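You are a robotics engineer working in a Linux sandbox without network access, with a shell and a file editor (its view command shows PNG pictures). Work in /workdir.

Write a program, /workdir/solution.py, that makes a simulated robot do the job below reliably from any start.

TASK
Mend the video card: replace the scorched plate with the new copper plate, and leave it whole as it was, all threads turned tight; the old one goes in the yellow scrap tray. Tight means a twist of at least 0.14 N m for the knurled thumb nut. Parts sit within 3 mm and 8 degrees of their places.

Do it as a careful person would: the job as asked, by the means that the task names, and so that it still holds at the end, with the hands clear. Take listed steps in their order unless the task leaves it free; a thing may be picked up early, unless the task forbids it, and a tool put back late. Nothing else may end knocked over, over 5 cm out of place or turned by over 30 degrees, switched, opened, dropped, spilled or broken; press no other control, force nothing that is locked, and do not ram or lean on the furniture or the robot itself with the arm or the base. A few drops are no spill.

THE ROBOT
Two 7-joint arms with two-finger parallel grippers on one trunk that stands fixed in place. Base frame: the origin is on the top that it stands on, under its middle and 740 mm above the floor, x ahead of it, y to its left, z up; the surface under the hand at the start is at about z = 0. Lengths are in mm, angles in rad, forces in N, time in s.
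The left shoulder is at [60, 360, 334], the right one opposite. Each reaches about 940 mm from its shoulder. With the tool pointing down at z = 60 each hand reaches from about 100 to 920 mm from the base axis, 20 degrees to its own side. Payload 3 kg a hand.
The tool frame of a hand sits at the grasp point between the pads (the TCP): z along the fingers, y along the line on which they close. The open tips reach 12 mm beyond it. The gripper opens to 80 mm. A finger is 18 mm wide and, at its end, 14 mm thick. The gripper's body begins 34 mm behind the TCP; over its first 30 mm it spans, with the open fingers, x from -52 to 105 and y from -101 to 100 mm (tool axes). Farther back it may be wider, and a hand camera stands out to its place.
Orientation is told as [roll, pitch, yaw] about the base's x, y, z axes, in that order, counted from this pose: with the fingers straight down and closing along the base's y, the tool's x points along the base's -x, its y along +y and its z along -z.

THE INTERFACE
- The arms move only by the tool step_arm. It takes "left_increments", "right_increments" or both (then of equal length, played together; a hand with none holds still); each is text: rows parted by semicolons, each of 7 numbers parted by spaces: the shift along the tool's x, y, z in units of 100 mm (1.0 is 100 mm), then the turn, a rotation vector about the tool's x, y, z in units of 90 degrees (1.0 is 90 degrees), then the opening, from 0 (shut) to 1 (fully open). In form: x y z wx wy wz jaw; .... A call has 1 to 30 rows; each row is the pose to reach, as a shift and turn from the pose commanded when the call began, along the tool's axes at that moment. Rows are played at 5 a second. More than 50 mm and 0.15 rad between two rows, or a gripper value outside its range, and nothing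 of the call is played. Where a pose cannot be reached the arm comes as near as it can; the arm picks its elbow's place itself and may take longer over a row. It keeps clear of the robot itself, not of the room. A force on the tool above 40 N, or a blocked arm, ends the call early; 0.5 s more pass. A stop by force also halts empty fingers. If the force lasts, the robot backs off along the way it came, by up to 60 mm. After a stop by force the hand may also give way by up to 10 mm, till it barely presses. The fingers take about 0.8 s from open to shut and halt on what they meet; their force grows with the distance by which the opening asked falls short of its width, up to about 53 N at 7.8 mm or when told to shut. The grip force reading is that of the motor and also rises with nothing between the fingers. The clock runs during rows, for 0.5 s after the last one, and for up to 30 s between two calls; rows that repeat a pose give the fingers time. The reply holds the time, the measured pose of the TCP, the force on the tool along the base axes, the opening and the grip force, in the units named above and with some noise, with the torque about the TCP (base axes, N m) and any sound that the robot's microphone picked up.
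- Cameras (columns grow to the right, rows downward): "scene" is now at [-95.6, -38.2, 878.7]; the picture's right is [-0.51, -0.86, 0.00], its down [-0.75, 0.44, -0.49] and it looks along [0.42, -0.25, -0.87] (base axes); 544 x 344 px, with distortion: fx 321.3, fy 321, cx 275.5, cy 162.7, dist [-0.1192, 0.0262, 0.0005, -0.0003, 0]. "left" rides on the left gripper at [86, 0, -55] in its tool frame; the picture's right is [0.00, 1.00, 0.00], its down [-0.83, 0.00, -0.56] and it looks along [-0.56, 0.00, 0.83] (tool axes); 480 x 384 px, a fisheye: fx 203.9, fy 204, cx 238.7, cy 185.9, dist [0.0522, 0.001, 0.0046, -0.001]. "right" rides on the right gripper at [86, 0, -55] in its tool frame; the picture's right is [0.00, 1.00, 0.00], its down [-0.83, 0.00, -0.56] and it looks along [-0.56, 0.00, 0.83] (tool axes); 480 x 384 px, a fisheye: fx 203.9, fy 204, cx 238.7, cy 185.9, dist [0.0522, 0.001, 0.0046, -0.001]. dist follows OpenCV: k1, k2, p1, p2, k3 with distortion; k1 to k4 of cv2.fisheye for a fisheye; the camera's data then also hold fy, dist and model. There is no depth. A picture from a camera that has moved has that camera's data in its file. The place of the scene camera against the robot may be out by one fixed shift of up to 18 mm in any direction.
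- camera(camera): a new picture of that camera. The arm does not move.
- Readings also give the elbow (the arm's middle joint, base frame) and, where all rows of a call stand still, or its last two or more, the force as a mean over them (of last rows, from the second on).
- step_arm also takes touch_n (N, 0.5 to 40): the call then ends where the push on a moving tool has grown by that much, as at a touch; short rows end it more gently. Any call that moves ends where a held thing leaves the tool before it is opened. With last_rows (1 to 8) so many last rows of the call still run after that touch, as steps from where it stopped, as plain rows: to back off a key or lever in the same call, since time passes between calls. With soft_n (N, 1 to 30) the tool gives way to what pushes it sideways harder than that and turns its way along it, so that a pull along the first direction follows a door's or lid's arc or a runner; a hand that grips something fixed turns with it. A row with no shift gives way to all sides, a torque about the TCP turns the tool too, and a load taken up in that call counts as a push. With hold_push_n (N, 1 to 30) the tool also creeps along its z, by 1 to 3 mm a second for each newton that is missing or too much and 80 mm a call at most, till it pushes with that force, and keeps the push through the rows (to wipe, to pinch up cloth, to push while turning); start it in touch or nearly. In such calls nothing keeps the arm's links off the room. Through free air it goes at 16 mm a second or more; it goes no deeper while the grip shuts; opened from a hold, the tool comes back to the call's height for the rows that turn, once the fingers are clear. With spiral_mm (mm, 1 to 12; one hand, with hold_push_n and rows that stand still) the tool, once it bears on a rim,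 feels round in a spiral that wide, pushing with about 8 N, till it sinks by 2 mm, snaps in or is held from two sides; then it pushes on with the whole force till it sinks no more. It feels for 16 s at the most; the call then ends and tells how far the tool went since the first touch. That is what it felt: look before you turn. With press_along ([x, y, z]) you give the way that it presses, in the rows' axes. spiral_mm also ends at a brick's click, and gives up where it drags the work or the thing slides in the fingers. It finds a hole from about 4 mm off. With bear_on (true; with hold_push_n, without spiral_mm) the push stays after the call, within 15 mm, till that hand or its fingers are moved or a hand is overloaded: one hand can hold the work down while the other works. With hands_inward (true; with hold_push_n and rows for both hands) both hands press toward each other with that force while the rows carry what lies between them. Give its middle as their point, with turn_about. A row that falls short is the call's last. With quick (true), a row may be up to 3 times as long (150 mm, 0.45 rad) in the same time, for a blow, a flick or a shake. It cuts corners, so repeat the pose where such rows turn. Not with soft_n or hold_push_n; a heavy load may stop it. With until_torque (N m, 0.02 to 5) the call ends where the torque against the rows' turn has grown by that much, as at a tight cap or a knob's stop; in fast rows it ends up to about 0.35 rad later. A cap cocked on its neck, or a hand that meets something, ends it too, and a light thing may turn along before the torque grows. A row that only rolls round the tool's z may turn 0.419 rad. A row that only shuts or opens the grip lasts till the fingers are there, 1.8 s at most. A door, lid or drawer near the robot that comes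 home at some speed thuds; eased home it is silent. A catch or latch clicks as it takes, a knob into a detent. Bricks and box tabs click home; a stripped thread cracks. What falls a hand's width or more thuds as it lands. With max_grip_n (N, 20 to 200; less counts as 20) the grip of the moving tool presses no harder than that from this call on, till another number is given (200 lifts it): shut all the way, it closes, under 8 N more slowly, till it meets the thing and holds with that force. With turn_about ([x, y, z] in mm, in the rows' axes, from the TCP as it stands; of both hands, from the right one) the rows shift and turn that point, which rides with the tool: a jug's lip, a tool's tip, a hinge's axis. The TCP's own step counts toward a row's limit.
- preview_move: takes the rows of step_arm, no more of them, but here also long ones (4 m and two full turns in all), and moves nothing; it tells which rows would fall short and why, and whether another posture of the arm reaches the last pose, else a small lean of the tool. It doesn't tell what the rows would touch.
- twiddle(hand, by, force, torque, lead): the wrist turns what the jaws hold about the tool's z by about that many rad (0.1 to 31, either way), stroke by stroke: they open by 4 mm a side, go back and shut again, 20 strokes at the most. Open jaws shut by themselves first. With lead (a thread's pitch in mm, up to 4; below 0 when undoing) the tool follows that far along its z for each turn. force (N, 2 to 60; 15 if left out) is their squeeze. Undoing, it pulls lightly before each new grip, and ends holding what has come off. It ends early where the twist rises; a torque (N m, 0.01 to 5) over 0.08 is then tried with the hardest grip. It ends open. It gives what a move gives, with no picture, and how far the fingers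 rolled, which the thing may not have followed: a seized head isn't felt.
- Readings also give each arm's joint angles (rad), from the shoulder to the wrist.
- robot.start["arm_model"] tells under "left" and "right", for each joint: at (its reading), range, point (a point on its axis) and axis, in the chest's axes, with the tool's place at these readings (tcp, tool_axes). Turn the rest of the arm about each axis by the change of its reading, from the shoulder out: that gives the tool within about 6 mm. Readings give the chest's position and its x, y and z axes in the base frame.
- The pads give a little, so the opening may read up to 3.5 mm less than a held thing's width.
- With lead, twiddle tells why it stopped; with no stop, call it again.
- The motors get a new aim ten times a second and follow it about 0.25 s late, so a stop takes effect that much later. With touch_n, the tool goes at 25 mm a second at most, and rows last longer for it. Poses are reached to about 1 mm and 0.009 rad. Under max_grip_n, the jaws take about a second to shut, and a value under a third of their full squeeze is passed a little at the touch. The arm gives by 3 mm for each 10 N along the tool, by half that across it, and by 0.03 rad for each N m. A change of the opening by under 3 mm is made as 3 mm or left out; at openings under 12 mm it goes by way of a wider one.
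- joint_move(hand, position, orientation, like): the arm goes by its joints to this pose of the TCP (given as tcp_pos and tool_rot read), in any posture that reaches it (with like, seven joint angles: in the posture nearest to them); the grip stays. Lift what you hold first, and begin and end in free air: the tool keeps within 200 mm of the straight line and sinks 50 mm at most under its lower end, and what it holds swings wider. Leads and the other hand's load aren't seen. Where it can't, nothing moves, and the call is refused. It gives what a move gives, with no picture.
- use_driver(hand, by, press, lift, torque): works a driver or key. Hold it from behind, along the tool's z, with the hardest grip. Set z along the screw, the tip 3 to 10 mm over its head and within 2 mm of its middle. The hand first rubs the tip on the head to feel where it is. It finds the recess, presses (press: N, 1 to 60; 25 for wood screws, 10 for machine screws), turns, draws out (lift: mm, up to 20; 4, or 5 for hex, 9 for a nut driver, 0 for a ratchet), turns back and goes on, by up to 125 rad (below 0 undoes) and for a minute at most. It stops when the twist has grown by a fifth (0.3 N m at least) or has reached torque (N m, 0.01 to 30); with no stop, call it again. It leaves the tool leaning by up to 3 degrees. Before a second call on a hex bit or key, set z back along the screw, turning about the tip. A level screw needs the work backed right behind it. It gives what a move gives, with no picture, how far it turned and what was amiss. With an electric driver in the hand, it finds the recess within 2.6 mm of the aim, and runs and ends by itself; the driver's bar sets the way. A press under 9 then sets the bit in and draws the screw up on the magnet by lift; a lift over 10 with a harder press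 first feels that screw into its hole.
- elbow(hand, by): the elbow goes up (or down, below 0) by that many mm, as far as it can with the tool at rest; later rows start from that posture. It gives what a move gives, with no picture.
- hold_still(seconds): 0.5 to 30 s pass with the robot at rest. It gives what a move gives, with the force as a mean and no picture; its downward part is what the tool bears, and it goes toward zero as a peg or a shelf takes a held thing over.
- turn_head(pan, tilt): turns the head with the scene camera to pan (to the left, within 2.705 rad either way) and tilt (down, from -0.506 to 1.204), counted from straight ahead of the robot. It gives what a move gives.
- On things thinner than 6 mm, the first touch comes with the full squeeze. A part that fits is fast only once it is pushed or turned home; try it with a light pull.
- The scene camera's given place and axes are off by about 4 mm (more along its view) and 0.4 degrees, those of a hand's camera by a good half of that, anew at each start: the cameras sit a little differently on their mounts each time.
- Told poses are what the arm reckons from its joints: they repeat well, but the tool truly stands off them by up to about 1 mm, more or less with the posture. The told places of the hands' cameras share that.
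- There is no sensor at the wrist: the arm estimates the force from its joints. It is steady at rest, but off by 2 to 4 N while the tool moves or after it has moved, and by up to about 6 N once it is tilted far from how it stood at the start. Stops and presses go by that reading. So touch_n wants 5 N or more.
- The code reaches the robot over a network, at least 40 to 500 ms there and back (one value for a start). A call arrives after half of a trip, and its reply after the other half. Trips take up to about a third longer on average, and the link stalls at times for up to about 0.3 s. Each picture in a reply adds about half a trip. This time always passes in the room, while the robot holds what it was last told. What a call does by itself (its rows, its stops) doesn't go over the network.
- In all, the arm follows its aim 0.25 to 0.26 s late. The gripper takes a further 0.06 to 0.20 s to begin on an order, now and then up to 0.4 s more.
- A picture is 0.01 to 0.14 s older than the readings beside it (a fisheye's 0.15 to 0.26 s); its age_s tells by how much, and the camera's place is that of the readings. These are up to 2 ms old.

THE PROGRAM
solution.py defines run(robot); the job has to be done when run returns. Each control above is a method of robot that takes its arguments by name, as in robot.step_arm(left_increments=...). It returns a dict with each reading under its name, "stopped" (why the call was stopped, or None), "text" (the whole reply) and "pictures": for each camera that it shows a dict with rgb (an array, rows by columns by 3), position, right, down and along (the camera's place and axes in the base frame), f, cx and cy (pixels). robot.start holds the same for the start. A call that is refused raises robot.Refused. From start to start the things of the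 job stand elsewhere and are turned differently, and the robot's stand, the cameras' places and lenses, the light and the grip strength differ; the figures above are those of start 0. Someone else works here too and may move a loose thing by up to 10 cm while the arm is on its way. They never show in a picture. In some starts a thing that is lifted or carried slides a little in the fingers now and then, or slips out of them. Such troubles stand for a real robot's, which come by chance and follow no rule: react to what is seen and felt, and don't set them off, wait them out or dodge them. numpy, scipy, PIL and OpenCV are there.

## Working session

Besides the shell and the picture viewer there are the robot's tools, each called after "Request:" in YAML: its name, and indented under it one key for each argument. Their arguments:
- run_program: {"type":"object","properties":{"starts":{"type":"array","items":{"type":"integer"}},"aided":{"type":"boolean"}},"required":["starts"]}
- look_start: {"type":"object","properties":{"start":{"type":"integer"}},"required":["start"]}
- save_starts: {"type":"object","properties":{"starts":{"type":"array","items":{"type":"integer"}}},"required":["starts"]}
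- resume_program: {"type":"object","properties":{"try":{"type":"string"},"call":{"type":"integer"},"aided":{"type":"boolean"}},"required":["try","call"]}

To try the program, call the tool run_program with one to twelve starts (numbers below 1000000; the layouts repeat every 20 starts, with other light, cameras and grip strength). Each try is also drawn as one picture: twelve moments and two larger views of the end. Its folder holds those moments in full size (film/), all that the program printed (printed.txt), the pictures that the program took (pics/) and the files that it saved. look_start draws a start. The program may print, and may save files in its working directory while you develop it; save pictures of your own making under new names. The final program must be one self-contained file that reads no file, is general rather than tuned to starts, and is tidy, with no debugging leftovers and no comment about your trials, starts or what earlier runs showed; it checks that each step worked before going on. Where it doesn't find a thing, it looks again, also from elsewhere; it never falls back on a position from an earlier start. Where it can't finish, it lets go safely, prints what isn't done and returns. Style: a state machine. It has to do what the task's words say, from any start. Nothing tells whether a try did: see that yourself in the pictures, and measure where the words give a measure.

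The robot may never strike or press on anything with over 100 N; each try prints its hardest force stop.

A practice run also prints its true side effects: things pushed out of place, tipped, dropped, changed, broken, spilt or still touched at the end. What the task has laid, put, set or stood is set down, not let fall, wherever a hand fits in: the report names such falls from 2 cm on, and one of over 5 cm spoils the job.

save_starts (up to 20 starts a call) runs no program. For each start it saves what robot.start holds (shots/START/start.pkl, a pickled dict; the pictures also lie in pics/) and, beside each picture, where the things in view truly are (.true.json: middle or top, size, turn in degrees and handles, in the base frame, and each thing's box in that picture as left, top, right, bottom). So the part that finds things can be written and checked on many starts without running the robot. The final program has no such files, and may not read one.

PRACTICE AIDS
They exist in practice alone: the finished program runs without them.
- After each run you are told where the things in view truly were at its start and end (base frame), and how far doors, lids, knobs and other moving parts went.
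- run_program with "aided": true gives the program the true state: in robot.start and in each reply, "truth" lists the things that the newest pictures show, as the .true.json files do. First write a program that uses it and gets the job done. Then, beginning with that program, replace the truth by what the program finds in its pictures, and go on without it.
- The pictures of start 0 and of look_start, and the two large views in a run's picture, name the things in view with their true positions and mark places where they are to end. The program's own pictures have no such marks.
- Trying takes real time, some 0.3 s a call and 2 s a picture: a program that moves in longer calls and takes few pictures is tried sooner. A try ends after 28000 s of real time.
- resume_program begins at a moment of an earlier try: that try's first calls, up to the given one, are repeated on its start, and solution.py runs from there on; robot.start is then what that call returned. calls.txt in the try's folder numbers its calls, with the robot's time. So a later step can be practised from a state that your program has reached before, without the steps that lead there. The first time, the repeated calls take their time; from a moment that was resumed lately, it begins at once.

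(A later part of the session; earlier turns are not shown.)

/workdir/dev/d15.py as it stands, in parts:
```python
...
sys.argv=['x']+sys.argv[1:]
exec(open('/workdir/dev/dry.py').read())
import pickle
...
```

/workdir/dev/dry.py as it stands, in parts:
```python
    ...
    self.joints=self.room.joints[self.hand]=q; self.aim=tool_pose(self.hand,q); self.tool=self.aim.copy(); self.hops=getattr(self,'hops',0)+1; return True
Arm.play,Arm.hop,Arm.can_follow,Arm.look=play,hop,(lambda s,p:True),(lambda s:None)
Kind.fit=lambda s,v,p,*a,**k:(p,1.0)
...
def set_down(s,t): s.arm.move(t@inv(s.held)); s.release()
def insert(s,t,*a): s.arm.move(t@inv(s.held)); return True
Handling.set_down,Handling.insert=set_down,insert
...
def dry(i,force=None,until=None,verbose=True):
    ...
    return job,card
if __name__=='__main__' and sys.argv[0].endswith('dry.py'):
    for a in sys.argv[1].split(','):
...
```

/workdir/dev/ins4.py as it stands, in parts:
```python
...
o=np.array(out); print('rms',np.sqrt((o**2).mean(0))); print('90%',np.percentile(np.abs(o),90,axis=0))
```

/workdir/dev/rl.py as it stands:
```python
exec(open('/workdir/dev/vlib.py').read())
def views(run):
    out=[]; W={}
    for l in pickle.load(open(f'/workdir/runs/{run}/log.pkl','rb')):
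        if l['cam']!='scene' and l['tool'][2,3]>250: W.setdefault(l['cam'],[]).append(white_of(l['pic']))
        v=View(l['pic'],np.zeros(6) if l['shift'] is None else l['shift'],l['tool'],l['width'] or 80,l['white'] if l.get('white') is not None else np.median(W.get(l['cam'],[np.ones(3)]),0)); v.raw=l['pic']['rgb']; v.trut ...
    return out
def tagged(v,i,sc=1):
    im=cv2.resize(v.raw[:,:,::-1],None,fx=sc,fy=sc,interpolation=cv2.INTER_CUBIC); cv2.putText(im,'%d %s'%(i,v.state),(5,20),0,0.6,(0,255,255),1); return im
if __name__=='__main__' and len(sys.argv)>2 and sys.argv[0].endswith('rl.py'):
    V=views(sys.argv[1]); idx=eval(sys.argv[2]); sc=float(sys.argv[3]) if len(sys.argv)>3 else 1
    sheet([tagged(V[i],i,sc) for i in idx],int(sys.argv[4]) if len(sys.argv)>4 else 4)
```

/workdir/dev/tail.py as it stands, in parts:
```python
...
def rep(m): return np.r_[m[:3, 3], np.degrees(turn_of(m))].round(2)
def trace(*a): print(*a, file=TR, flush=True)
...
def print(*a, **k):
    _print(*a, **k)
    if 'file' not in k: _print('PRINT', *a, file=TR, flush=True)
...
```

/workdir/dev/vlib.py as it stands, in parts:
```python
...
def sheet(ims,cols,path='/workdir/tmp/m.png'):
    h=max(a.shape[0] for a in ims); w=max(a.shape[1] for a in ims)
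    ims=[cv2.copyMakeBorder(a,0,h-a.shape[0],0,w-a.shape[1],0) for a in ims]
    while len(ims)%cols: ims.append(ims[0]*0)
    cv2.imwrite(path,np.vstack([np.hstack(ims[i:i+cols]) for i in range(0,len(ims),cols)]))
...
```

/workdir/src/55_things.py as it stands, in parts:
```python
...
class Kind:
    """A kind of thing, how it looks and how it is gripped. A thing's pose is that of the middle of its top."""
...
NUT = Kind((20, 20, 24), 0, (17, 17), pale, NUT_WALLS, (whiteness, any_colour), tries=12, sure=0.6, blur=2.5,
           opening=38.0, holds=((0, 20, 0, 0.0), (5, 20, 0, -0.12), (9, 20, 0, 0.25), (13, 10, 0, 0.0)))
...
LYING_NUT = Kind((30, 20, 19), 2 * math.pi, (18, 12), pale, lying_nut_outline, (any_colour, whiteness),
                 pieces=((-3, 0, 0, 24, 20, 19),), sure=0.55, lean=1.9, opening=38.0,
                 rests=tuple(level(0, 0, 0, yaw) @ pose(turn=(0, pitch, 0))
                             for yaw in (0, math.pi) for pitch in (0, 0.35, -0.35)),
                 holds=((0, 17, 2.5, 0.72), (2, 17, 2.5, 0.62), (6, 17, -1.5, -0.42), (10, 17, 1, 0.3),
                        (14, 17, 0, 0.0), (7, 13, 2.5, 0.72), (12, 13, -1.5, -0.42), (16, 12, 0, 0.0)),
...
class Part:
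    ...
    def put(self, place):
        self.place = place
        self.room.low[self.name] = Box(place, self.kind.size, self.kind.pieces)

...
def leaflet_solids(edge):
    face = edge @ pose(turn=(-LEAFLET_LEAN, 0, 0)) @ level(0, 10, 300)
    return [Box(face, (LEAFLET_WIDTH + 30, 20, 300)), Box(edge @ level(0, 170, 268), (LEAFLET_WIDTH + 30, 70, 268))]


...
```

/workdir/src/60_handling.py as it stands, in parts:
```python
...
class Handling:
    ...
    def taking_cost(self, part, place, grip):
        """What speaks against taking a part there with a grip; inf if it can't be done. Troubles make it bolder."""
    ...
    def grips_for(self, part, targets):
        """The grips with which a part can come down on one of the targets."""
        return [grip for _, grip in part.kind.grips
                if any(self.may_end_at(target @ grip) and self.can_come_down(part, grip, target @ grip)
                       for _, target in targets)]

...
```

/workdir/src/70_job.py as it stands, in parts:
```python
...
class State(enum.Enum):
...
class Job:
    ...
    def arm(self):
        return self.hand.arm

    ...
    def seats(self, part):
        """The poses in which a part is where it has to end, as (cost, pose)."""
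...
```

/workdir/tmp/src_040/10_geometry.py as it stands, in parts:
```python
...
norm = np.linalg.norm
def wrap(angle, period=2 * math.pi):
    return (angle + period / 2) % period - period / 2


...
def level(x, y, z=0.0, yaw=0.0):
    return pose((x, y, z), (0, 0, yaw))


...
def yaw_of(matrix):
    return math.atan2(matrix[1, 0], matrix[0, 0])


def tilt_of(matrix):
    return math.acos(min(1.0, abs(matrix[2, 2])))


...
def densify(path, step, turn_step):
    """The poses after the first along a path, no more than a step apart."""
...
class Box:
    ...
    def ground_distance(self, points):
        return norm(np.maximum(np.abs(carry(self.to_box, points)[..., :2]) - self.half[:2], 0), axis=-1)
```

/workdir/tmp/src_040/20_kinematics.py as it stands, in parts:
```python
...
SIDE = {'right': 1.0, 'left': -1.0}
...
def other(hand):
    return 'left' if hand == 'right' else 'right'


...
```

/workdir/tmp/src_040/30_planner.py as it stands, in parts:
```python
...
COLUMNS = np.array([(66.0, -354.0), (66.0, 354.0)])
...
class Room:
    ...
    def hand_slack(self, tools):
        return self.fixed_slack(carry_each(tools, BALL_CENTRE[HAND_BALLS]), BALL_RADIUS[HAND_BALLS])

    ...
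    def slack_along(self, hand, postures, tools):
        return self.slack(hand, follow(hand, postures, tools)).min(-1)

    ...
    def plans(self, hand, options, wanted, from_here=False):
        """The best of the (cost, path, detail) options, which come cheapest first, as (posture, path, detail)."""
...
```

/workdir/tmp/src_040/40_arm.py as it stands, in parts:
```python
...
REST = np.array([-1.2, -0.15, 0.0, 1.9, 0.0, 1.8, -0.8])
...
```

```bash
cd /workdir && sed -n 75,160p src/20_kinematics.py; cat src/10_geometry.py; cat dev/vlib.py; cat dev/ed.py
```

```text
    matrix[:3, :3] = rotations[-1]
    return mirrored(hand, matrix)


def arm_shape(hand, joints, load=np.zeros((1, 3))):
    """The centres of an arm's balls, and the places of points in its tool's frame."""
    origins, rotations = link_frames(joints)
    side = (1, SIDE[hand], 1)
    balls = origins[..., BALL_LINK, :] + (rotations[..., BALL_LINK, :, :] * BALL_CENTRE[:, None, :]).sum(-1)
    points = origins[..., -1:, :] + (load * side) @ np.swapaxes(rotations[..., -1, :, :], -1, -2)
    return balls * side, points * side


def postures_at(hand, tool, wrist_step=0.04):
    """The arm's postures that give a tool pose, swept over the last joint's range."""
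    tool = mirrored(hand, tool)
    q7 = np.arange(JOINT_LOW[6], JOINT_HIGH[6], wrist_step)
    wrist = tool[:3, :3] @ about_z(-q7 - math.pi) @ about_x(-1)
    wrist_point = tool[:3, 3] - tool[:3, 2] * TOOL_LENGTH - 88 * wrist[..., 0]
    back = np.einsum('nij,ni->nj', wrist, shoulder('right') - wrist_point)
    upper, fore = math.hypot(316, 82.5), math.hypot(384, 82.5)
    cosine = (upper ** 2 + fore ** 2 - (back * back).sum(-1)) / (2 * upper * fore)
    q4 = math.pi + math.atan2(82.5, 316) + math.atan2(82.5, 384) - np.arccos(np.clip(cosine, -1, 1))
    across = 82.5 - 82.5 * np.cos(q4) + 316 * np.sin(q4)
    along = -384 - 316 * np.cos(q4) - 82.5 * np.sin(q4)
    sine = back[:, 2] / across
    exists = (np.abs(cosine) < 1) & (np.abs(sine) < 1)
    first = np.arcsin(np.clip(sine, -1, 1))
    found = []
    for q5 in (first, wrap(math.pi - first)):
        q6 = np.arctan2(along, across * np.cos(q5)) - np.arctan2(back[:, 1], back[:, 0])
        rest = wrist @ about_z(-q6) @ about_x(-1) @ about_z(-q5) @ about_x(1) @ about_z(q4) @ about_x(-1)
        q2 = np.arccos(np.clip(rest[:, 2, 2], -1, 1))
        for sign in (1, -1):
            q1 = np.arctan2(sign * rest[:, 1, 2], sign * rest[:, 0, 2])
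            q3 = np.arctan2(sign * rest[:, 2, 1], -sign * rest[:, 2, 0])
            bend = wrap(math.pi - q6 - 1.27) + 1.27
            found.append(np.stack([q1, sign * q2, q3, q4, q5, bend, q7], -1)[exists])
    found = np.concatenate(found)
    return found[((found > JOINT_LOW) & (found < JOINT_HIGH)).all(-1)]


def jacobian_of(origins, rotations):
    """What each joint does to the tool, in m and rad."""
    axes = rotations[..., :7, :, 2] * JOINT_SIGNS[:, None]
    return np.concatenate([np.cross(axes, origins[..., -1:, :] - origins[..., :7, :]) / 1000, axes], -1)


def least_motion(jacobian, error):
    square = np.swapaxes(jacobian, 1, 2) @ jacobian + 1e-5 * np.eye(6)
    return (jacobian @ np.linalg.solve(square, error[..., None]))[..., 0]


def follow(hand, postures, tools):
    """How postures go on along close tool poses with the least joint motion; nan where they can't."""
    joints = np.array(postures, float)
    course = np.full((len(joints), len(tools), 7), np.nan)
    alive = np.arange(len(joints))
    for index, tool in enumerate(mirrored(hand, np.array(tools))):
        moving = alive
        for _ in range(12):
            now = joints[moving]
            origins, rotations = link_frames(now)
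            twist = tool[:3, :3] @ np.swapaxes(rotations[:, -1], 1, 2)
            turn = (twist[:, [2, 0, 1], [1, 2, 0]] - twist[:, [1, 2, 0], [2, 0, 1]]) / 2
            error = np.concatenate([(tool[:3, 3] - origins[:, -1]) / 1000, turn], -1)
            jacobian = jacobian_of(origins, rotations)
            step = least_motion(jacobian, error)
            stuck = ((now <= JOINT_LOW) & (step < 0)) | ((now >= JOINT_HIGH) & (step > 0))
            if stuck.any():
                step = least_motion(jacobian * ~stuck[..., None], error)
            size = np.abs(step).max(-1)
            joints[moving] = np.clip(now + step / np.maximum(size / 0.2, 1)[:, None], JOINT_LOW, JOINT_HIGH)
            moving = moving[(size > 0.05) | (norm(error, axis=-1) > 0.02)]
            if not len(moving):
                break
        alive = np.setdiff1d(alive, moving)
        if not len(alive):
            break
        course[alive, index] = joints[alive]
    return course


"""Mends a video card: swaps the scorched plate under its cooler for the new copper plate.

Lengths are in mm, angles in rad, forces in N. A pose is a 4 x 4 matrix in the base frame.
"""
import contextlib
import copy
import dataclasses
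import enum
import itertools
import math

import cv2
import numpy as np
from scipy.sparse.csgraph import dijkstra
from scipy.spatial.transform import Rotation

# ----------------------------------------------------------------------------- geometry

FINGERS_DOWN = np.diag([-1.0, 1.0, -1.0, 1.0])
inv = np.linalg.inv
norm = np.linalg.norm


def wrap(angle, period=2 * math.pi):
    return (angle + period / 2) % period - period / 2


def pose(position=(0, 0, 0), turn=(0, 0, 0)):
    matrix = np.eye(4)
    matrix[:3, :3] = Rotation.from_rotvec(np.asarray(turn, float)).as_matrix()
    matrix[:3, 3] = position
    return matrix


def level(x, y, z=0.0, yaw=0.0):
    return pose((x, y, z), (0, 0, yaw))


def shifted(matrix, x=0.0, y=0.0, z=0.0):
    return level(x, y, z) @ matrix


def at_height(matrix, z):
    return shifted(matrix, z=z - matrix[2, 3])


def yaw_of(matrix):
    return math.atan2(matrix[1, 0], matrix[0, 0])


def tilt_of(matrix):
    return math.acos(min(1.0, abs(matrix[2, 2])))


def turn_of(matrix):
    return Rotation.from_matrix(matrix[:3, :3]).as_rotvec()


def carry(matrix, points):
    """Points given in the frame of a pose, in the frame that the pose is given in."""
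    return np.asarray(points, float) @ matrix[:3, :3].T + matrix[:3, 3]


def carry_each(matrices, points):
    return np.array([carry(matrix, points) for matrix in matrices])


def gap(a, b):
    """Distance and angle between two poses."""
    between = inv(a) @ b
    return norm(between[:3, 3]), norm(turn_of(between))


def blend(a, b, share):
    between = inv(a) @ b
    return a @ pose(between[:3, 3] * share, turn_of(between) * share)


def densify(path, step, turn_step):
    """The poses after the first along a path, no more than a step apart."""
    poses = []
    for a, b in zip(path, path[1:]):
        distance, angle = gap(a, b)
        count = max(1, math.ceil(distance / step - 1e-6), math.ceil(angle / turn_step - 1e-6))
        poses += [blend(a, b, i / count) for i in range(1, count + 1)]
    return poses


def grid(xs, ys, z=0.0):
    return np.stack(np.broadcast_arrays(*np.meshgrid(xs, ys), z), -1)


class Box:
    """A solid block, given by the pose of the middle of its top and its size.

    Its pieces (x, y, z, length, width, height), smaller blocks in its frame, give its shape more closely.
    """

    def __init__(self, top, size, pieces=None):
        self.half = np.array(size, float) / 2
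        self.to_box = inv(top @ level(0, 0, -self.half[2]))
        self.top = top[2, 3] + np.abs(top[2, :2]) @ self.half[:2]
        self.pieces = [self] if pieces is None else [Box(top @ level(*piece[:3]), piece[3:]) for piece in pieces]

    def distance(self, points):
        beyond = np.abs(carry(self.to_box, points)) - self.half
        return norm(np.maximum(beyond, 0), axis=-1) + np.minimum(beyond.max(-1), 0)

    def ground_distance(self, points):
        return norm(np.maximum(np.abs(carry(self.to_box, points)[..., :2]) - self.half[:2], 0), axis=-1)


exec(open('/workdir/dev/lib.py').read())
def mount():
    s=pickle.load(open('/workdir/shots/0/start.pkl','rb'))
    t=pose(s['right_tcp_pos'],Rotation.from_euler('xyz',s['right_tool_rot']).as_rotvec())@FINGERS_DOWN
    return inv(t)@View(s['pictures']['right']).told
MOUNT=mount()
def load(run,width=80):
    out=[]
    for l in pickle.load(open(f'/workdir/runs/{run}/log.pkl','rb')):
        p=l[2]['pictures'][l[1]]; v=View(p,width=width)
        if l[1]!='scene': v.tool=v.told@inv(MOUNT)
        v.tag=l[0]; v.raw=p['rgb']; tr=l[2].get('truth'); v.truth=tr if tr is None or isinstance(tr,list) else tr['things']
        out.append(v)
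    return out
def draw(v,kind,place,sc=2,col=(0,255,0),im=None):
    if im is None: im=cv2.resize(v.raw[:,:,::-1],None,fx=sc,fy=sc,interpolation=cv2.INTER_CUBIC)
    pts=outline_seen(kind,place,v)[0]
    for p in v.project(carry(place,pts)): cv2.circle(im,tuple(np.round(((p+0.5)*sc-0.5)*8).astype(int)),8,col,-1,cv2.LINE_AA,3)
    return im
def sheet(ims,cols,path='/workdir/tmp/m.png'):
    h=max(a.shape[0] for a in ims); w=max(a.shape[1] for a in ims)
    ims=[cv2.copyMakeBorder(a,0,h-a.shape[0],0,w-a.shape[1],0) for a in ims]
    while len(ims)%cols: ims.append(ims[0]*0)
    cv2.imwrite(path,np.vstack([np.hstack(ims[i:i+cols]) for i in range(0,len(ims),cols)]))
def rep(m): return np.r_[m[:3,3],np.degrees(turn_of(m))].round(2)
def sub(path, old, new):
    path='/workdir/'+path; s=open(path).read()
    assert s.count(old)==1, (path, s.count(old), old)
    open(path,'w').write(s.replace(old,new))
def between(path, start, end, new):
    path='/workdir/'+path; s=open(path).read()
    assert s.count(start)==1, (path, s.count(start), start)
    a=s.index(start); b=s.index(end,a+1) if end else len(s)
    open(path,'w').write(s[:a]+new+s[b:])
K,P,A,V,T,H,J=('src/'+n+'.py' for n in ('20_kinematics','30_planner','40_arm','50_vision','55_things','60_handling','70_job'))
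```

```bash
cd /workdir && sed -i 's/^def insert(s,t,\*a): s.arm.move(t@inv(s.held)); return True/def insert(s,t,*a): s.arm.move(t@inv(s.held)); return True\nJob.as_seen=lambda s,v,seat:seat\nKind.fit_held=lambda s,v,p:(p,1.0)/; s/(lambda s:None)$/(lambda s:type("V",(),dict(tool=s.tool.copy())))/' dev/dry.py && cat > tmp/d136.py <<'E'
exec(open('/workdir/dev/dry.py').read().split("if __name__=='__main__' and")[0])
job,card=dry(16,until=State.SET_NUT,verbose=False)
job.room.tall=leaflet_solids(level(-220.61,31.54,0,math.radians(41.38))@level(0,-96.5))
nut=job.part; nut.kind=LYING_NUT; nut.put(level(158.5,-287.5,19,math.radians(153.6)))
h=job.hand
print(job.arm.hand,nut.name,nut.home[:3,3])
t=time.time()
print('grips for seat',[rep(g)[[0,2]].tolist()+[round(tilt_of(g),2)] for g in h.grips_for(nut,job.seats(nut))],time.time()-t)
for hand in SIDE:
    h.arm=job.arms[hand]
    job.room.joints={s:REST.copy() for s in SIDE}
    job.room.low.pop(nut.name,None)
    print(hand,[round(h.taking_cost(nut,nut.place,g),1) for _,g in nut.kind.grips],[round(h.taking_cost(nut,nut.place,g),1) for _,g in nut.kind.spare_grips])
    print([round(job.room.hand_slack([nut.place@g])[0]) for _,g in nut.kind.grips],[round(job.room.hand_slack([nut.place@g])[0]) for _,g in nut.kind.spare_grips])
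E
OMP_NUM_THREADS=1 python3 tmp/d136.py
```

```text
16 right UNDO_NUT1 second nut TROUBLE the arm found no way 2s
16 left SET_NUT F+/14/16/1s n/3/12/3s n/0/16/9s <left> n/11/18/5s n/0/13/0s n/1/7/3s n/2/10/2s n/3/9/6s n/6/6/3s n/2/9/1s n/2/7/1s
left second nut [  34.19 -184.81   76.  ]
grips for seat [[2.5, -2.04, 0.72], [2.5, -2.0, 0.62], [1.5, -2.37, 0.42], [2.5, 1.96, 0.72], [1.5, 1.63, 0.42]] 0.2325758934020996
right [inf, inf, inf, inf, inf, inf, inf, inf, inf, inf, inf, inf, inf, inf, inf, inf] [inf, inf, inf, inf, inf, inf, inf, inf, inf, inf, inf, inf, inf, inf, inf, inf, inf, inf, inf, inf, inf, inf, inf, inf, inf, inf, inf, inf]
[-101, -27, -101, -32, -43, -95, -89, -51, -69, -69, -101, -27, -43, -95, -69, -69] [-41, -41, -48, -48, -38, -38, -81, -81, -38, -38, -90, -90, -37, -37, -63, -63, -56, -56, -56, -56, -80, -80, -80, -80, -86, -86, -86, -86]
left [inf, inf, inf, inf, inf, inf, inf, inf, inf, inf, inf, inf, inf, inf, inf, inf] [inf, inf, inf, inf, inf, inf, inf, inf, inf, inf, inf, inf, inf, inf, inf, inf, inf, inf, inf, inf, inf, inf, inf, inf, inf, inf, inf, inf]
[-101, -27, -101, -32, -43, -95, -89, -51, -69, -69, -101, -27, -43, -95, -69, -69] [-41, -41, -48, -48, -38, -38, -81, -81, -38, -38, -90, -90, -37, -37, -63, -63, -56, -56, -56, -56, -80, -80, -80, -80, -86, -86, -86, -86]
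```

```bash
cd /workdir && cat > dev/reachmc.py <<'E'
exec(open('/workdir/dev/dry.py').read().split("if __name__=='__main__' and")[0])
EXTRA=Kind((30, 20, 19), 2 * math.pi, (18, 12), pale, lying_nut_outline, (any_colour, whiteness),
   spares=[(level(-3 * math.sin(turn), 0, 0, turn), width, ((cost, 16, 0, 0.4), (cost, 16, 0, 0.7),(cost, 16, 0, -0.4),(cost, 16, 0, -0.7)))
                         for turn, width, cost in zip(np.arange(1, 8) * math.pi / 8, (26, 29, 29, 24, 29, 29, 26),
                                                      (24, 30, 26, 18, 26, 30, 24))])
LYING_NUT.spare_widths.update(EXTRA.spare_widths)
rng=np.random.default_rng(0)
for i in map(int,sys.argv[1].split(',')):
    job,card=dry(i,until=State.SET_NUT,verbose=False); h=job.hand; hand=job.arm.hand
    job.room.joints={s:REST.copy() for s in SIDE}
    for nut in job.nuts:
        p0=nut.place.copy(); res=[]
        job.room.low.pop(nut.name,None)
        for k in range(60):
            a=rng.uniform(0,6.28); r=rng.uniform(60,105)
            place=level(p0[0,3]+r*math.cos(a),p0[1,3]+r*math.sin(a),19,rng.uniform(0,6.28))
            if min(s.ground_distance(place[:3,3]) for s in list(job.room.low.values())+job.room.tall)<18 or norm(place[:2,3]-COLUMNS,axis=-1).min()<85: continue
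            nut.kind=LYING_NUT; nut.place=place
            def ok(grips): return any(h.taking_cost(nut,place,g)<math.inf for _,g in grips)
            h.variety=8
            c='p' if ok(LYING_NUT.grips) else 's' if ok(LYING_NUT.spare_grips) else 'x' if ok(EXTRA.spare_grips) else None
            if c is None:
                h.arm=job.arms[other(hand)]; c='o' if ok(LYING_NUT.grips+LYING_NUT.spare_grips+EXTRA.spare_grips) else 'N'; h.arm=job.arms[hand]
            res.append(c)
            if c in 'oN': print('      ',c,rep(place)[[0,1,5]].round())
        print(i,hand,nut.name,p0[:2,3].round(),{c:res.count(c) for c in 'psxoN'},flush=True)
        nut.kind=NUT; nut.put(p0)
E
(OMP_NUM_THREADS=1 python3 dev/reachmc.py 0,11,4,16 > tmp/a.txt 2>&1 &  OMP_NUM_THREADS=1 python3 dev/reachmc.py 5,19,18,15 > tmp/b.txt 2>&1; wait); cut -c1-150 tmp/a.txt tmp/b.txt
```

```text
0 right SET_NUT F-/20/8/2s F+/12/9/3s F+/0/9/7s F+/3/9/9s F+/0/9/1s F+/4/9/6s F-/11/6/3s F-/2/7/4s n/7/26/3s n/2/9/3s n/4/9/3s
0 right first nut [ 350. -445.] {'p': 29, 's': 3, 'x': 1, 'o': 0, 'N': 0}
0 right second nut [ 335. -130.] {'p': 45, 's': 3, 'x': 0, 'o': 0, 'N': 0}
11 right SET_NUT F+/16/15/1s F+/4/8/8s F+/0/8/8s F+/4/9/2s F+/0/9/1s F+/8/-8/7s F+/3/8/2s n/6/18/3s n/3/20/2s !F-/11/5/23s !F+/11/9/3s
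11 right first nut [ 365. -545.] {'p': 33, 's': 7, 'x': 2, 'o': 0, 'N': 0}
11 right second nut [ 245. -170.] {'p': 48, 's': 1, 'x': 0, 'o': 0, 'N': 0}
4 left SET_NUT F+/15/11/1s F+/1/9/8s F+/0/9/8s F+/3/9/11s F+/0/9/1s F+/4/9/5s F+/2/9/4s !n/14/9/9s n/3/9/2s F-/5/13/2s n/6/9/2s
4 left first nut [385. 449.] {'p': 60, 's': 0, 'x': 0, 'o': 0, 'N': 0}
4 left second nut [216. 576.] {'p': 60, 's': 0, 'x': 0, 'o': 0, 'N': 0}
16 right UNDO_NUT1 second nut TROUBLE the arm found no way 2s
16 left SET_NUT F+/14/16/1s n/3/12/3s n/0/16/9s <left> n/11/18/5s n/0/13/0s n/1/7/3s n/2/10/2s n/3/9/6s n/6/6/3s n/2/9/1s n/2/7/1s
16 left first nut [265. -39.] {'p': 35, 's': 0, 'x': 0, 'o': 0, 'N': 0}
       N [  94. -212.  131.]
       N [ 126. -224. -147.]
       N [ 124. -212.   86.]
       N [  95. -230.  -53.]
       N [  96. -235.   50.]
       N [ 113. -218.  168.]
       N [ 120. -248.  140.]
       o [ 122. -207.   75.]
       N [ 144. -282. -147.]
16 left second nut [ 180. -188.] {'p': 31, 's': 2, 'x': 4, 'o': 1, 'N': 8}
5 left SET_NUT n/12/15/1s n/2/17/3s n/0/34/3s F+/5/9/9s F+/0/9/0s n/5/13/3s n/2/22/1s n/1/19/3s n/3/5/3s n/2/15/1s n/2/9/2s
5 left first nut [315. -95.] {'p': 41, 's': 1, 'x': 0, 'o': 0, 'N': 0}
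5 left second nut [300. 250.] {'p': 43, 's': 12, 'x': 0, 'o': 0, 'N': 0}
19 right FIT_NEW_PLATE copper plate TROUBLE the fingers met something at the copper plate SHORT ['move', 'hover', '<genexpr>', 'straddle'] 4/6 [ 113. 
19 right SET_NUT n/12/26/1s F+/5/9/10s F+/0/9/2s n/6/19/2s n/0/21/0s n/4/13/2s n/2/12/1s F-/5/14/5s <right> F-/10/9/4s n/5/12/1s n/2/13/2s
19 right first nut [ 315. -195.] {'p': 36, 's': 6, 'x': 0, 'o': 0, 'N': 0}
       N [  72.  241. -156.]
       N [ 81. 248.  97.]
       N [ 49. 241.  96.]
       N [ 75. 251.   9.]
       N [ 93. 243. 171.]
19 right second nut [ 90. 150.] {'p': 29, 's': 8, 'x': 10, 'o': 0, 'N': 5}
18 right SET_NUT F+/20/17/2s F+/4/9/2s F+/0/9/6s F+/4/3/8s F+/0/5/5s F+/7/4/6s F-/15/7/5s n/9/6/4s n/3/17/2s F-/10/4/2s !F-/14/8/4s
18 right first nut [ 275. -525.] {'p': 12, 's': 10, 'x': 0, 'o': 0, 'N': 0}
       N [ 72. -27.   5.]
       o [ 65. -55. 133.]
18 right second nut [155. -60.] {'p': 52, 's': 2, 'x': 4, 'o': 1, 'N': 1}
15 right SET_NUT F-/26/1/11s F-/4/9/2s F-/0/8/10s F+/22/6/87s F+/0/1/2s F-/25/2/12s F-/9/3/8s !n/12/11/7s !F-/9/6/10s !F-/11/6/6s !F-/19/2/18s
       o [ 193. -330.   22.]
       N [ 173. -302.  -78.]
15 right first nut [ 269. -262.] {'p': 51, 's': 6, 'x': 1, 'o': 1, 'N': 1}
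       N [ -98. -296.  166.]
       N [-104. -292.  134.]
       N [ -96. -273.  -76.]
       N [ -99. -338.  -11.]
       N [-121. -372. -126.]
       N [ -95. -296.  122.]
       N [-107. -339.  120.]
       N [ -97. -277.   39.]
15 right second nut [-187. -294.] {'p': 36, 's': 1, 'x': 15, 'o': 0, 'N': 8}
```

```bash
cd /workdir && cat > tmp/mm.py <<'E'
exec(open('/workdir/dev/rl.py').read().split("if __name__")[0])
ims=[]
V=views('034_start0'); ims+=[tagged(V[i],i,1.5) for i in (19,21)]
V=views('034_start1'); k=[i for i,v in enumerate(V) if v.state=='RECOVER'][0]; ims+=[tagged(V[i],i,1.5) for i in (k,k+2)]
sheet(ims,2)
E
python3 tmp/mm.py
```

```text
(no output)
```

View /workdir/tmp/m.png

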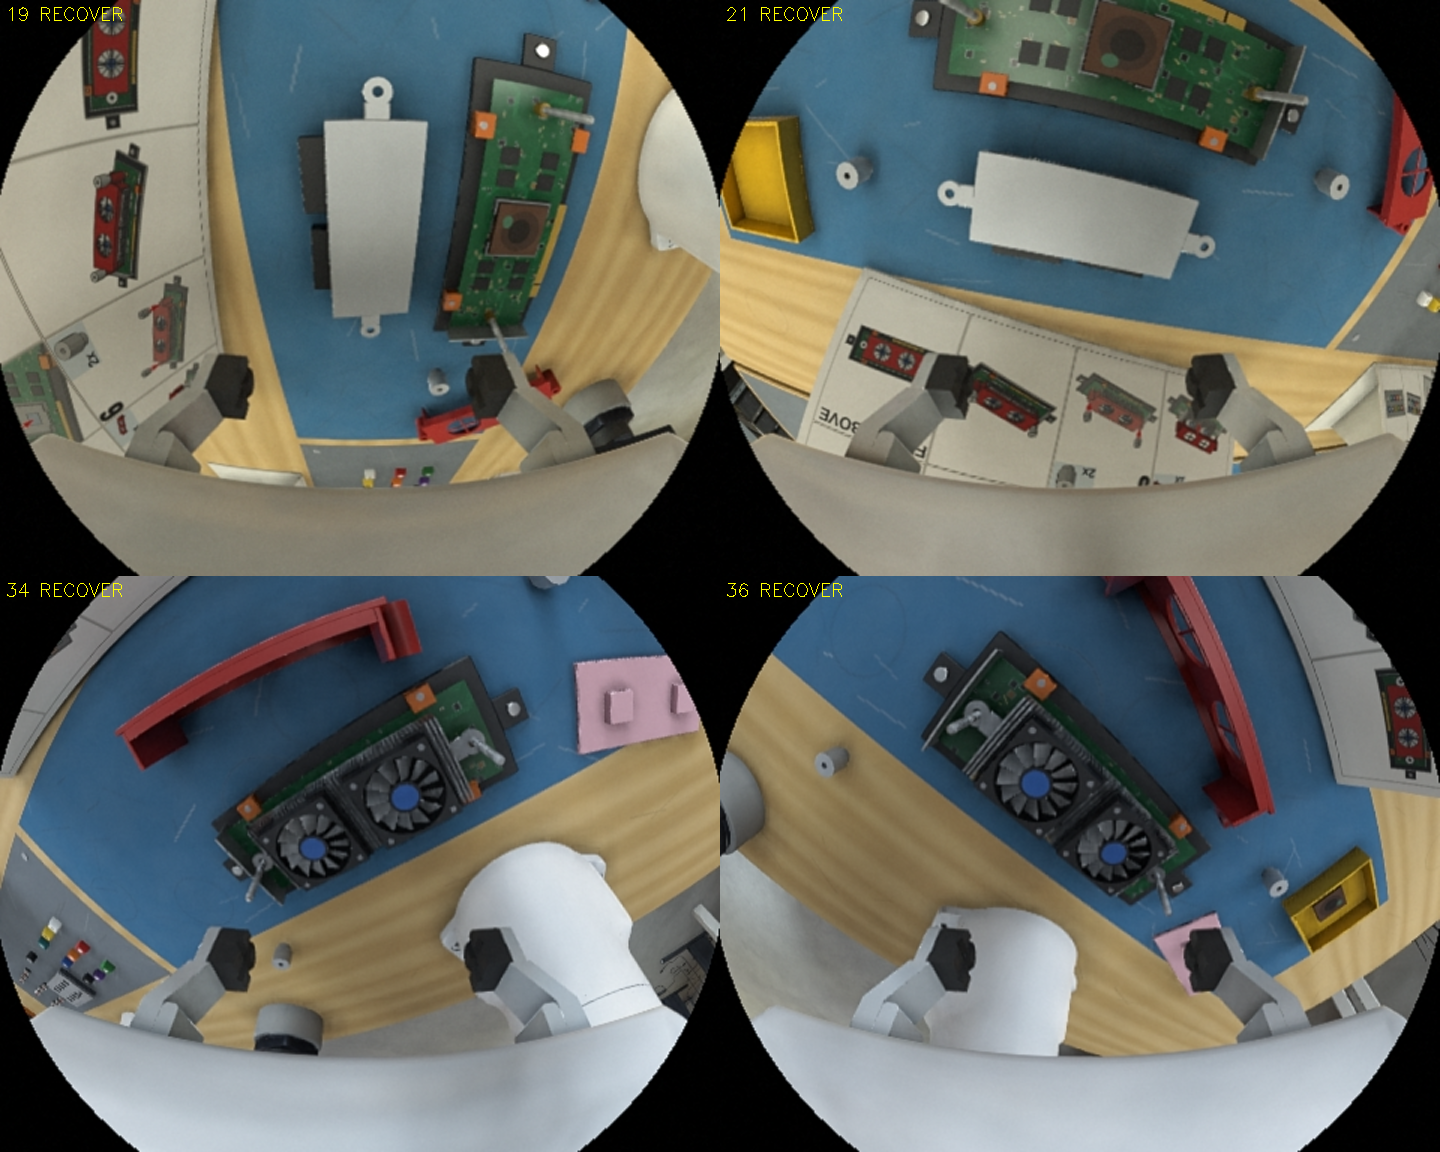

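```bash
cd /workdir && cat > tmp/pl.py <<'E'
import glob,re
for f in sorted(glob.glob('/workdir/runs/04[02]_*/trace.txt')+glob.glob('/workdir/runs/039_*/trace.txt')):
    s=open(f).read()
    c=re.findall(r'copper \[([-\d., ]+)\] y([-\d.]+) t(\d+)',s); sh=re.findall(r'shroud \[([-\d., ]+)\] y([-\d.]+) t(\d+)',s); sk=re.findall(r'sink \[([-\d., ]+)\] y([-\d.]+) t(\d+)',s)
    if c and sh: print(f.split('/')[-2],'plate',c[0][1],'->',c[-1][1],c[-1][2],'shroud',sh[0][1],'->',sh[-1][1],'sink',sk[0][1],sk[-1][1])
E
python3 tmp/pl.py
```

```text
039_start109 plate -118.0 -> -135.0 0 shroud -135.0 -> -135.0 sink -135.0 -135.0
039_start113 plate -118.0 -> -90.0 0 shroud -90.0 -> -90.0 sink -90.0 -90.0
039_start118 plate -99.0 -> -90.0 0 shroud -90.0 -> -90.0 sink -90.0 -90.0
039_start119 plate -91.0 -> 0.0 0 shroud -90.0 -> -90.0 sink -90.0 -90.0
039_start122 plate -87.0 -> -91.0 0 shroud -90.0 -> -90.0 sink -90.0 -90.0
039_start124 plate -163.0 -> -135.0 0 shroud -135.0 -> -135.0 sink -135.0 -135.0
039_start125 plate -87.0 -> -90.0 0 shroud -90.0 -> -90.0 sink -90.0 -90.0
039_start130 plate -88.0 -> -90.0 0 shroud -90.0 -> -90.0 sink -90.0 -90.0
039_start131 plate -72.0 -> 0.0 0 shroud -90.0 -> -90.0 sink -90.0 -90.0
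039_start135 plate 60.0 -> 45.0 0 shroud 45.0 -> 45.0 sink 45.0 45.0
039_start136 plate 20.0 -> -45.0 0 shroud 45.0 -> 45.0 sink 45.0 45.0
039_start139 plate -91.0 -> 0.0 0 shroud -90.0 -> -90.0 sink -90.0 -90.0
040_start106 plate -127.0 -> -135.0 0 shroud -135.0 -> -135.0 sink -135.0 -135.0
040_start107 plate -95.0 -> -90.0 0 shroud -90.0 -> -90.0 sink -90.0 -90.0
040_start111 plate -72.0 -> 0.0 0 shroud -90.0 -> -90.0 sink -90.0 -89.0
040_start113 plate -118.0 -> -60.0 0 shroud -90.0 -> 151.0 sink -90.0 -30.0
040_start122 plate -87.0 -> -90.0 0 shroud -90.0 -> -90.0 sink -90.0 -90.0
040_start124 plate -163.0 -> -45.0 0 shroud -135.0 -> -135.0 sink -135.0 -135.0
040_start125 plate -87.0 -> -90.0 0 shroud -90.0 -> -90.0 sink -90.0 -90.0
040_start130 plate -88.0 -> -90.0 0 shroud -90.0 -> -89.0 sink -90.0 -90.0
040_start135 plate 60.0 -> 45.0 0 shroud 45.0 -> 45.0 sink 45.0 45.0
040_start136 plate 20.0 -> -45.0 0 shroud 45.0 -> 45.0 sink 45.0 45.0
040_start54 plate -66.0 -> 0.0 0 shroud -90.0 -> -90.0 sink -90.0 -90.0
040_start57 plate -70.0 -> 0.0 0 shroud -90.0 -> -90.0 sink -90.0 -90.0
042_start107 plate -95.0 -> -90.0 0 shroud -90.0 -> -90.0 sink -90.0 -90.0
042_start113 plate -118.0 -> -89.0 0 shroud -90.0 -> -91.0 sink -90.0 -90.0
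042_start118 plate -99.0 -> -90.0 0 shroud -90.0 -> -90.0 sink -90.0 -90.0
042_start119 plate -91.0 -> 0.0 0 shroud -90.0 -> -90.0 sink -90.0 -90.0
042_start122 plate -87.0 -> -90.0 0 shroud -90.0 -> -90.0 sink -90.0 -90.0
042_start124 plate -163.0 -> -135.0 0 shroud -135.0 -> -135.0 sink -135.0 -135.0
042_start125 plate -87.0 -> -90.0 0 shroud -90.0 -> -90.0 sink -90.0 -90.0
042_start130 plate -88.0 -> -90.0 0 shroud -90.0 -> -89.0 sink -90.0 -90.0
042_start131 plate -72.0 -> 0.0 0 shroud -90.0 -> -90.0 sink -90.0 -90.0
042_start135 plate 60.0 -> 45.0 0 shroud 45.0 -> 45.0 sink 45.0 45.0
042_start136 plate 20.0 -> 45.0 0 shroud 45.0 -> 45.0 sink 45.0 45.0
```

```bash
cd /workdir && cat > tmp/dpl.py <<'E'
exec(open('/workdir/dev/dry.py').read().split("if __name__=='__main__' and")[0])
for i in map(int,sys.argv[1].split(',')):
    job,card=dry(i,until=State.FIT_NEW_PLATE,verbose=False); h=job.hand; p=job.new_plate
    job.room.low.pop(p.name,None)
    for k in range(4):
        seats=[(0,job.old_plate.home@level(0,0,0,k*math.pi/2))]
        out=[]
        for name,gen in (('skim',h.skims),('lift',h.lifts)):
            opts=list(gen(p,p.kind.grips,seats)); pl=job.room.plans(job.arm.hand,opts,3)
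            if pl:
                c=[o[0] for o in opts if o[2] is pl[0][2]][0]
                out.append('%s cost %.0f pitch %.2f slack %.0f'%(name,c,tilt_of(pl[0][2][0]),job.room.slack_along(job.arm.hand,[pl[0][0]],pl[0][1][:1]+densify(pl[0][1],30,0.3))[0])); break
        print('   ',i,'turn',round(math.degrees(wrap(yaw_of(seats[0][1])-yaw_of(p.place)))),out,flush=True)
E
(OMP_NUM_THREADS=1 python3 tmp/dpl.py 11,14,17,4,13 > tmp/a.txt 2>&1 &  OMP_NUM_THREADS=1 python3 tmp/dpl.py 19,16,18,5,6 > tmp/b.txt 2>&1; wait); cut -c1-150 tmp/a.txt tmp/b.txt | grep turn
```

```text
    11 turn -18 ['skim cost 26 pitch 0.62 slack 8']
    11 turn 72 ['skim cost 29 pitch 0.62 slack 20']
    11 turn 162 ['lift cost 28 pitch 0.45 slack 2']
    11 turn -108 []
    14 turn -24 ['skim cost 26 pitch 0.62 slack 3']
    14 turn 66 ['skim cost 25 pitch 0.58 slack 17']
    14 turn 156 ['skim cost 28 pitch 0.45 slack 5']
    14 turn -114 []
    17 turn -20 ['lift cost 21 pitch 0.45 slack 10']
    17 turn 70 ['skim cost 29 pitch 0.62 slack 19']
    17 turn 160 ['skim cost 33 pitch 0.62 slack 9']
    17 turn -110 []
    4 turn 28 ['skim cost 21 pitch 0.45 slack 9']
    4 turn 118 ['skim cost 20 pitch 0.50 slack 8']
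    4 turn -152 ['lift cost 26 pitch 0.30 slack 2']
    4 turn -62 ['skim cost 13 pitch 0.40 slack 8']
    13 turn 28 ['skim cost 21 pitch 0.45 slack 9']
    13 turn 118 ['skim cost 28 pitch 0.58 slack 9']
    13 turn -152 []
    13 turn -62 ['lift cost 25 pitch 0.58 slack 9']
    19 turn 1 ['skim cost 0 pitch 0.00 slack 8']
    19 turn 91 ['skim cost 5 pitch 0.00 slack 9']
    19 turn -179 ['skim cost 27 pitch 0.30 slack 4']
    19 turn -89 ['skim cost 5 pitch 0.00 slack 9']
    16 turn 25 ['skim cost 1 pitch 0.00 slack 6']
    16 turn 115 ['skim cost 10 pitch 0.00 slack 7']
    16 turn -155 ['skim cost 13 pitch 0.20 slack 11']
    16 turn -65 ['skim cost 8 pitch 0.20 slack 10']
    18 turn 9 ['skim cost 26 pitch 0.58 slack 16']
    18 turn 99 ['skim cost 31 pitch 0.58 slack 14']
    18 turn -171 []
    18 turn -81 []
    5 turn -3 ['skim cost 10 pitch 0.40 slack 3']
    5 turn 87 ['skim cost 23 pitch 0.30 slack 18']
    5 turn 177 ['skim cost 9 pitch 0.00 slack 3']
    5 turn -93 ['skim cost 19 pitch 0.50 slack 8']
    6 turn -8 ['skim cost 25 pitch 0.62 slack 7']
    6 turn 82 []
    6 turn 172 []
    6 turn -98 []
```

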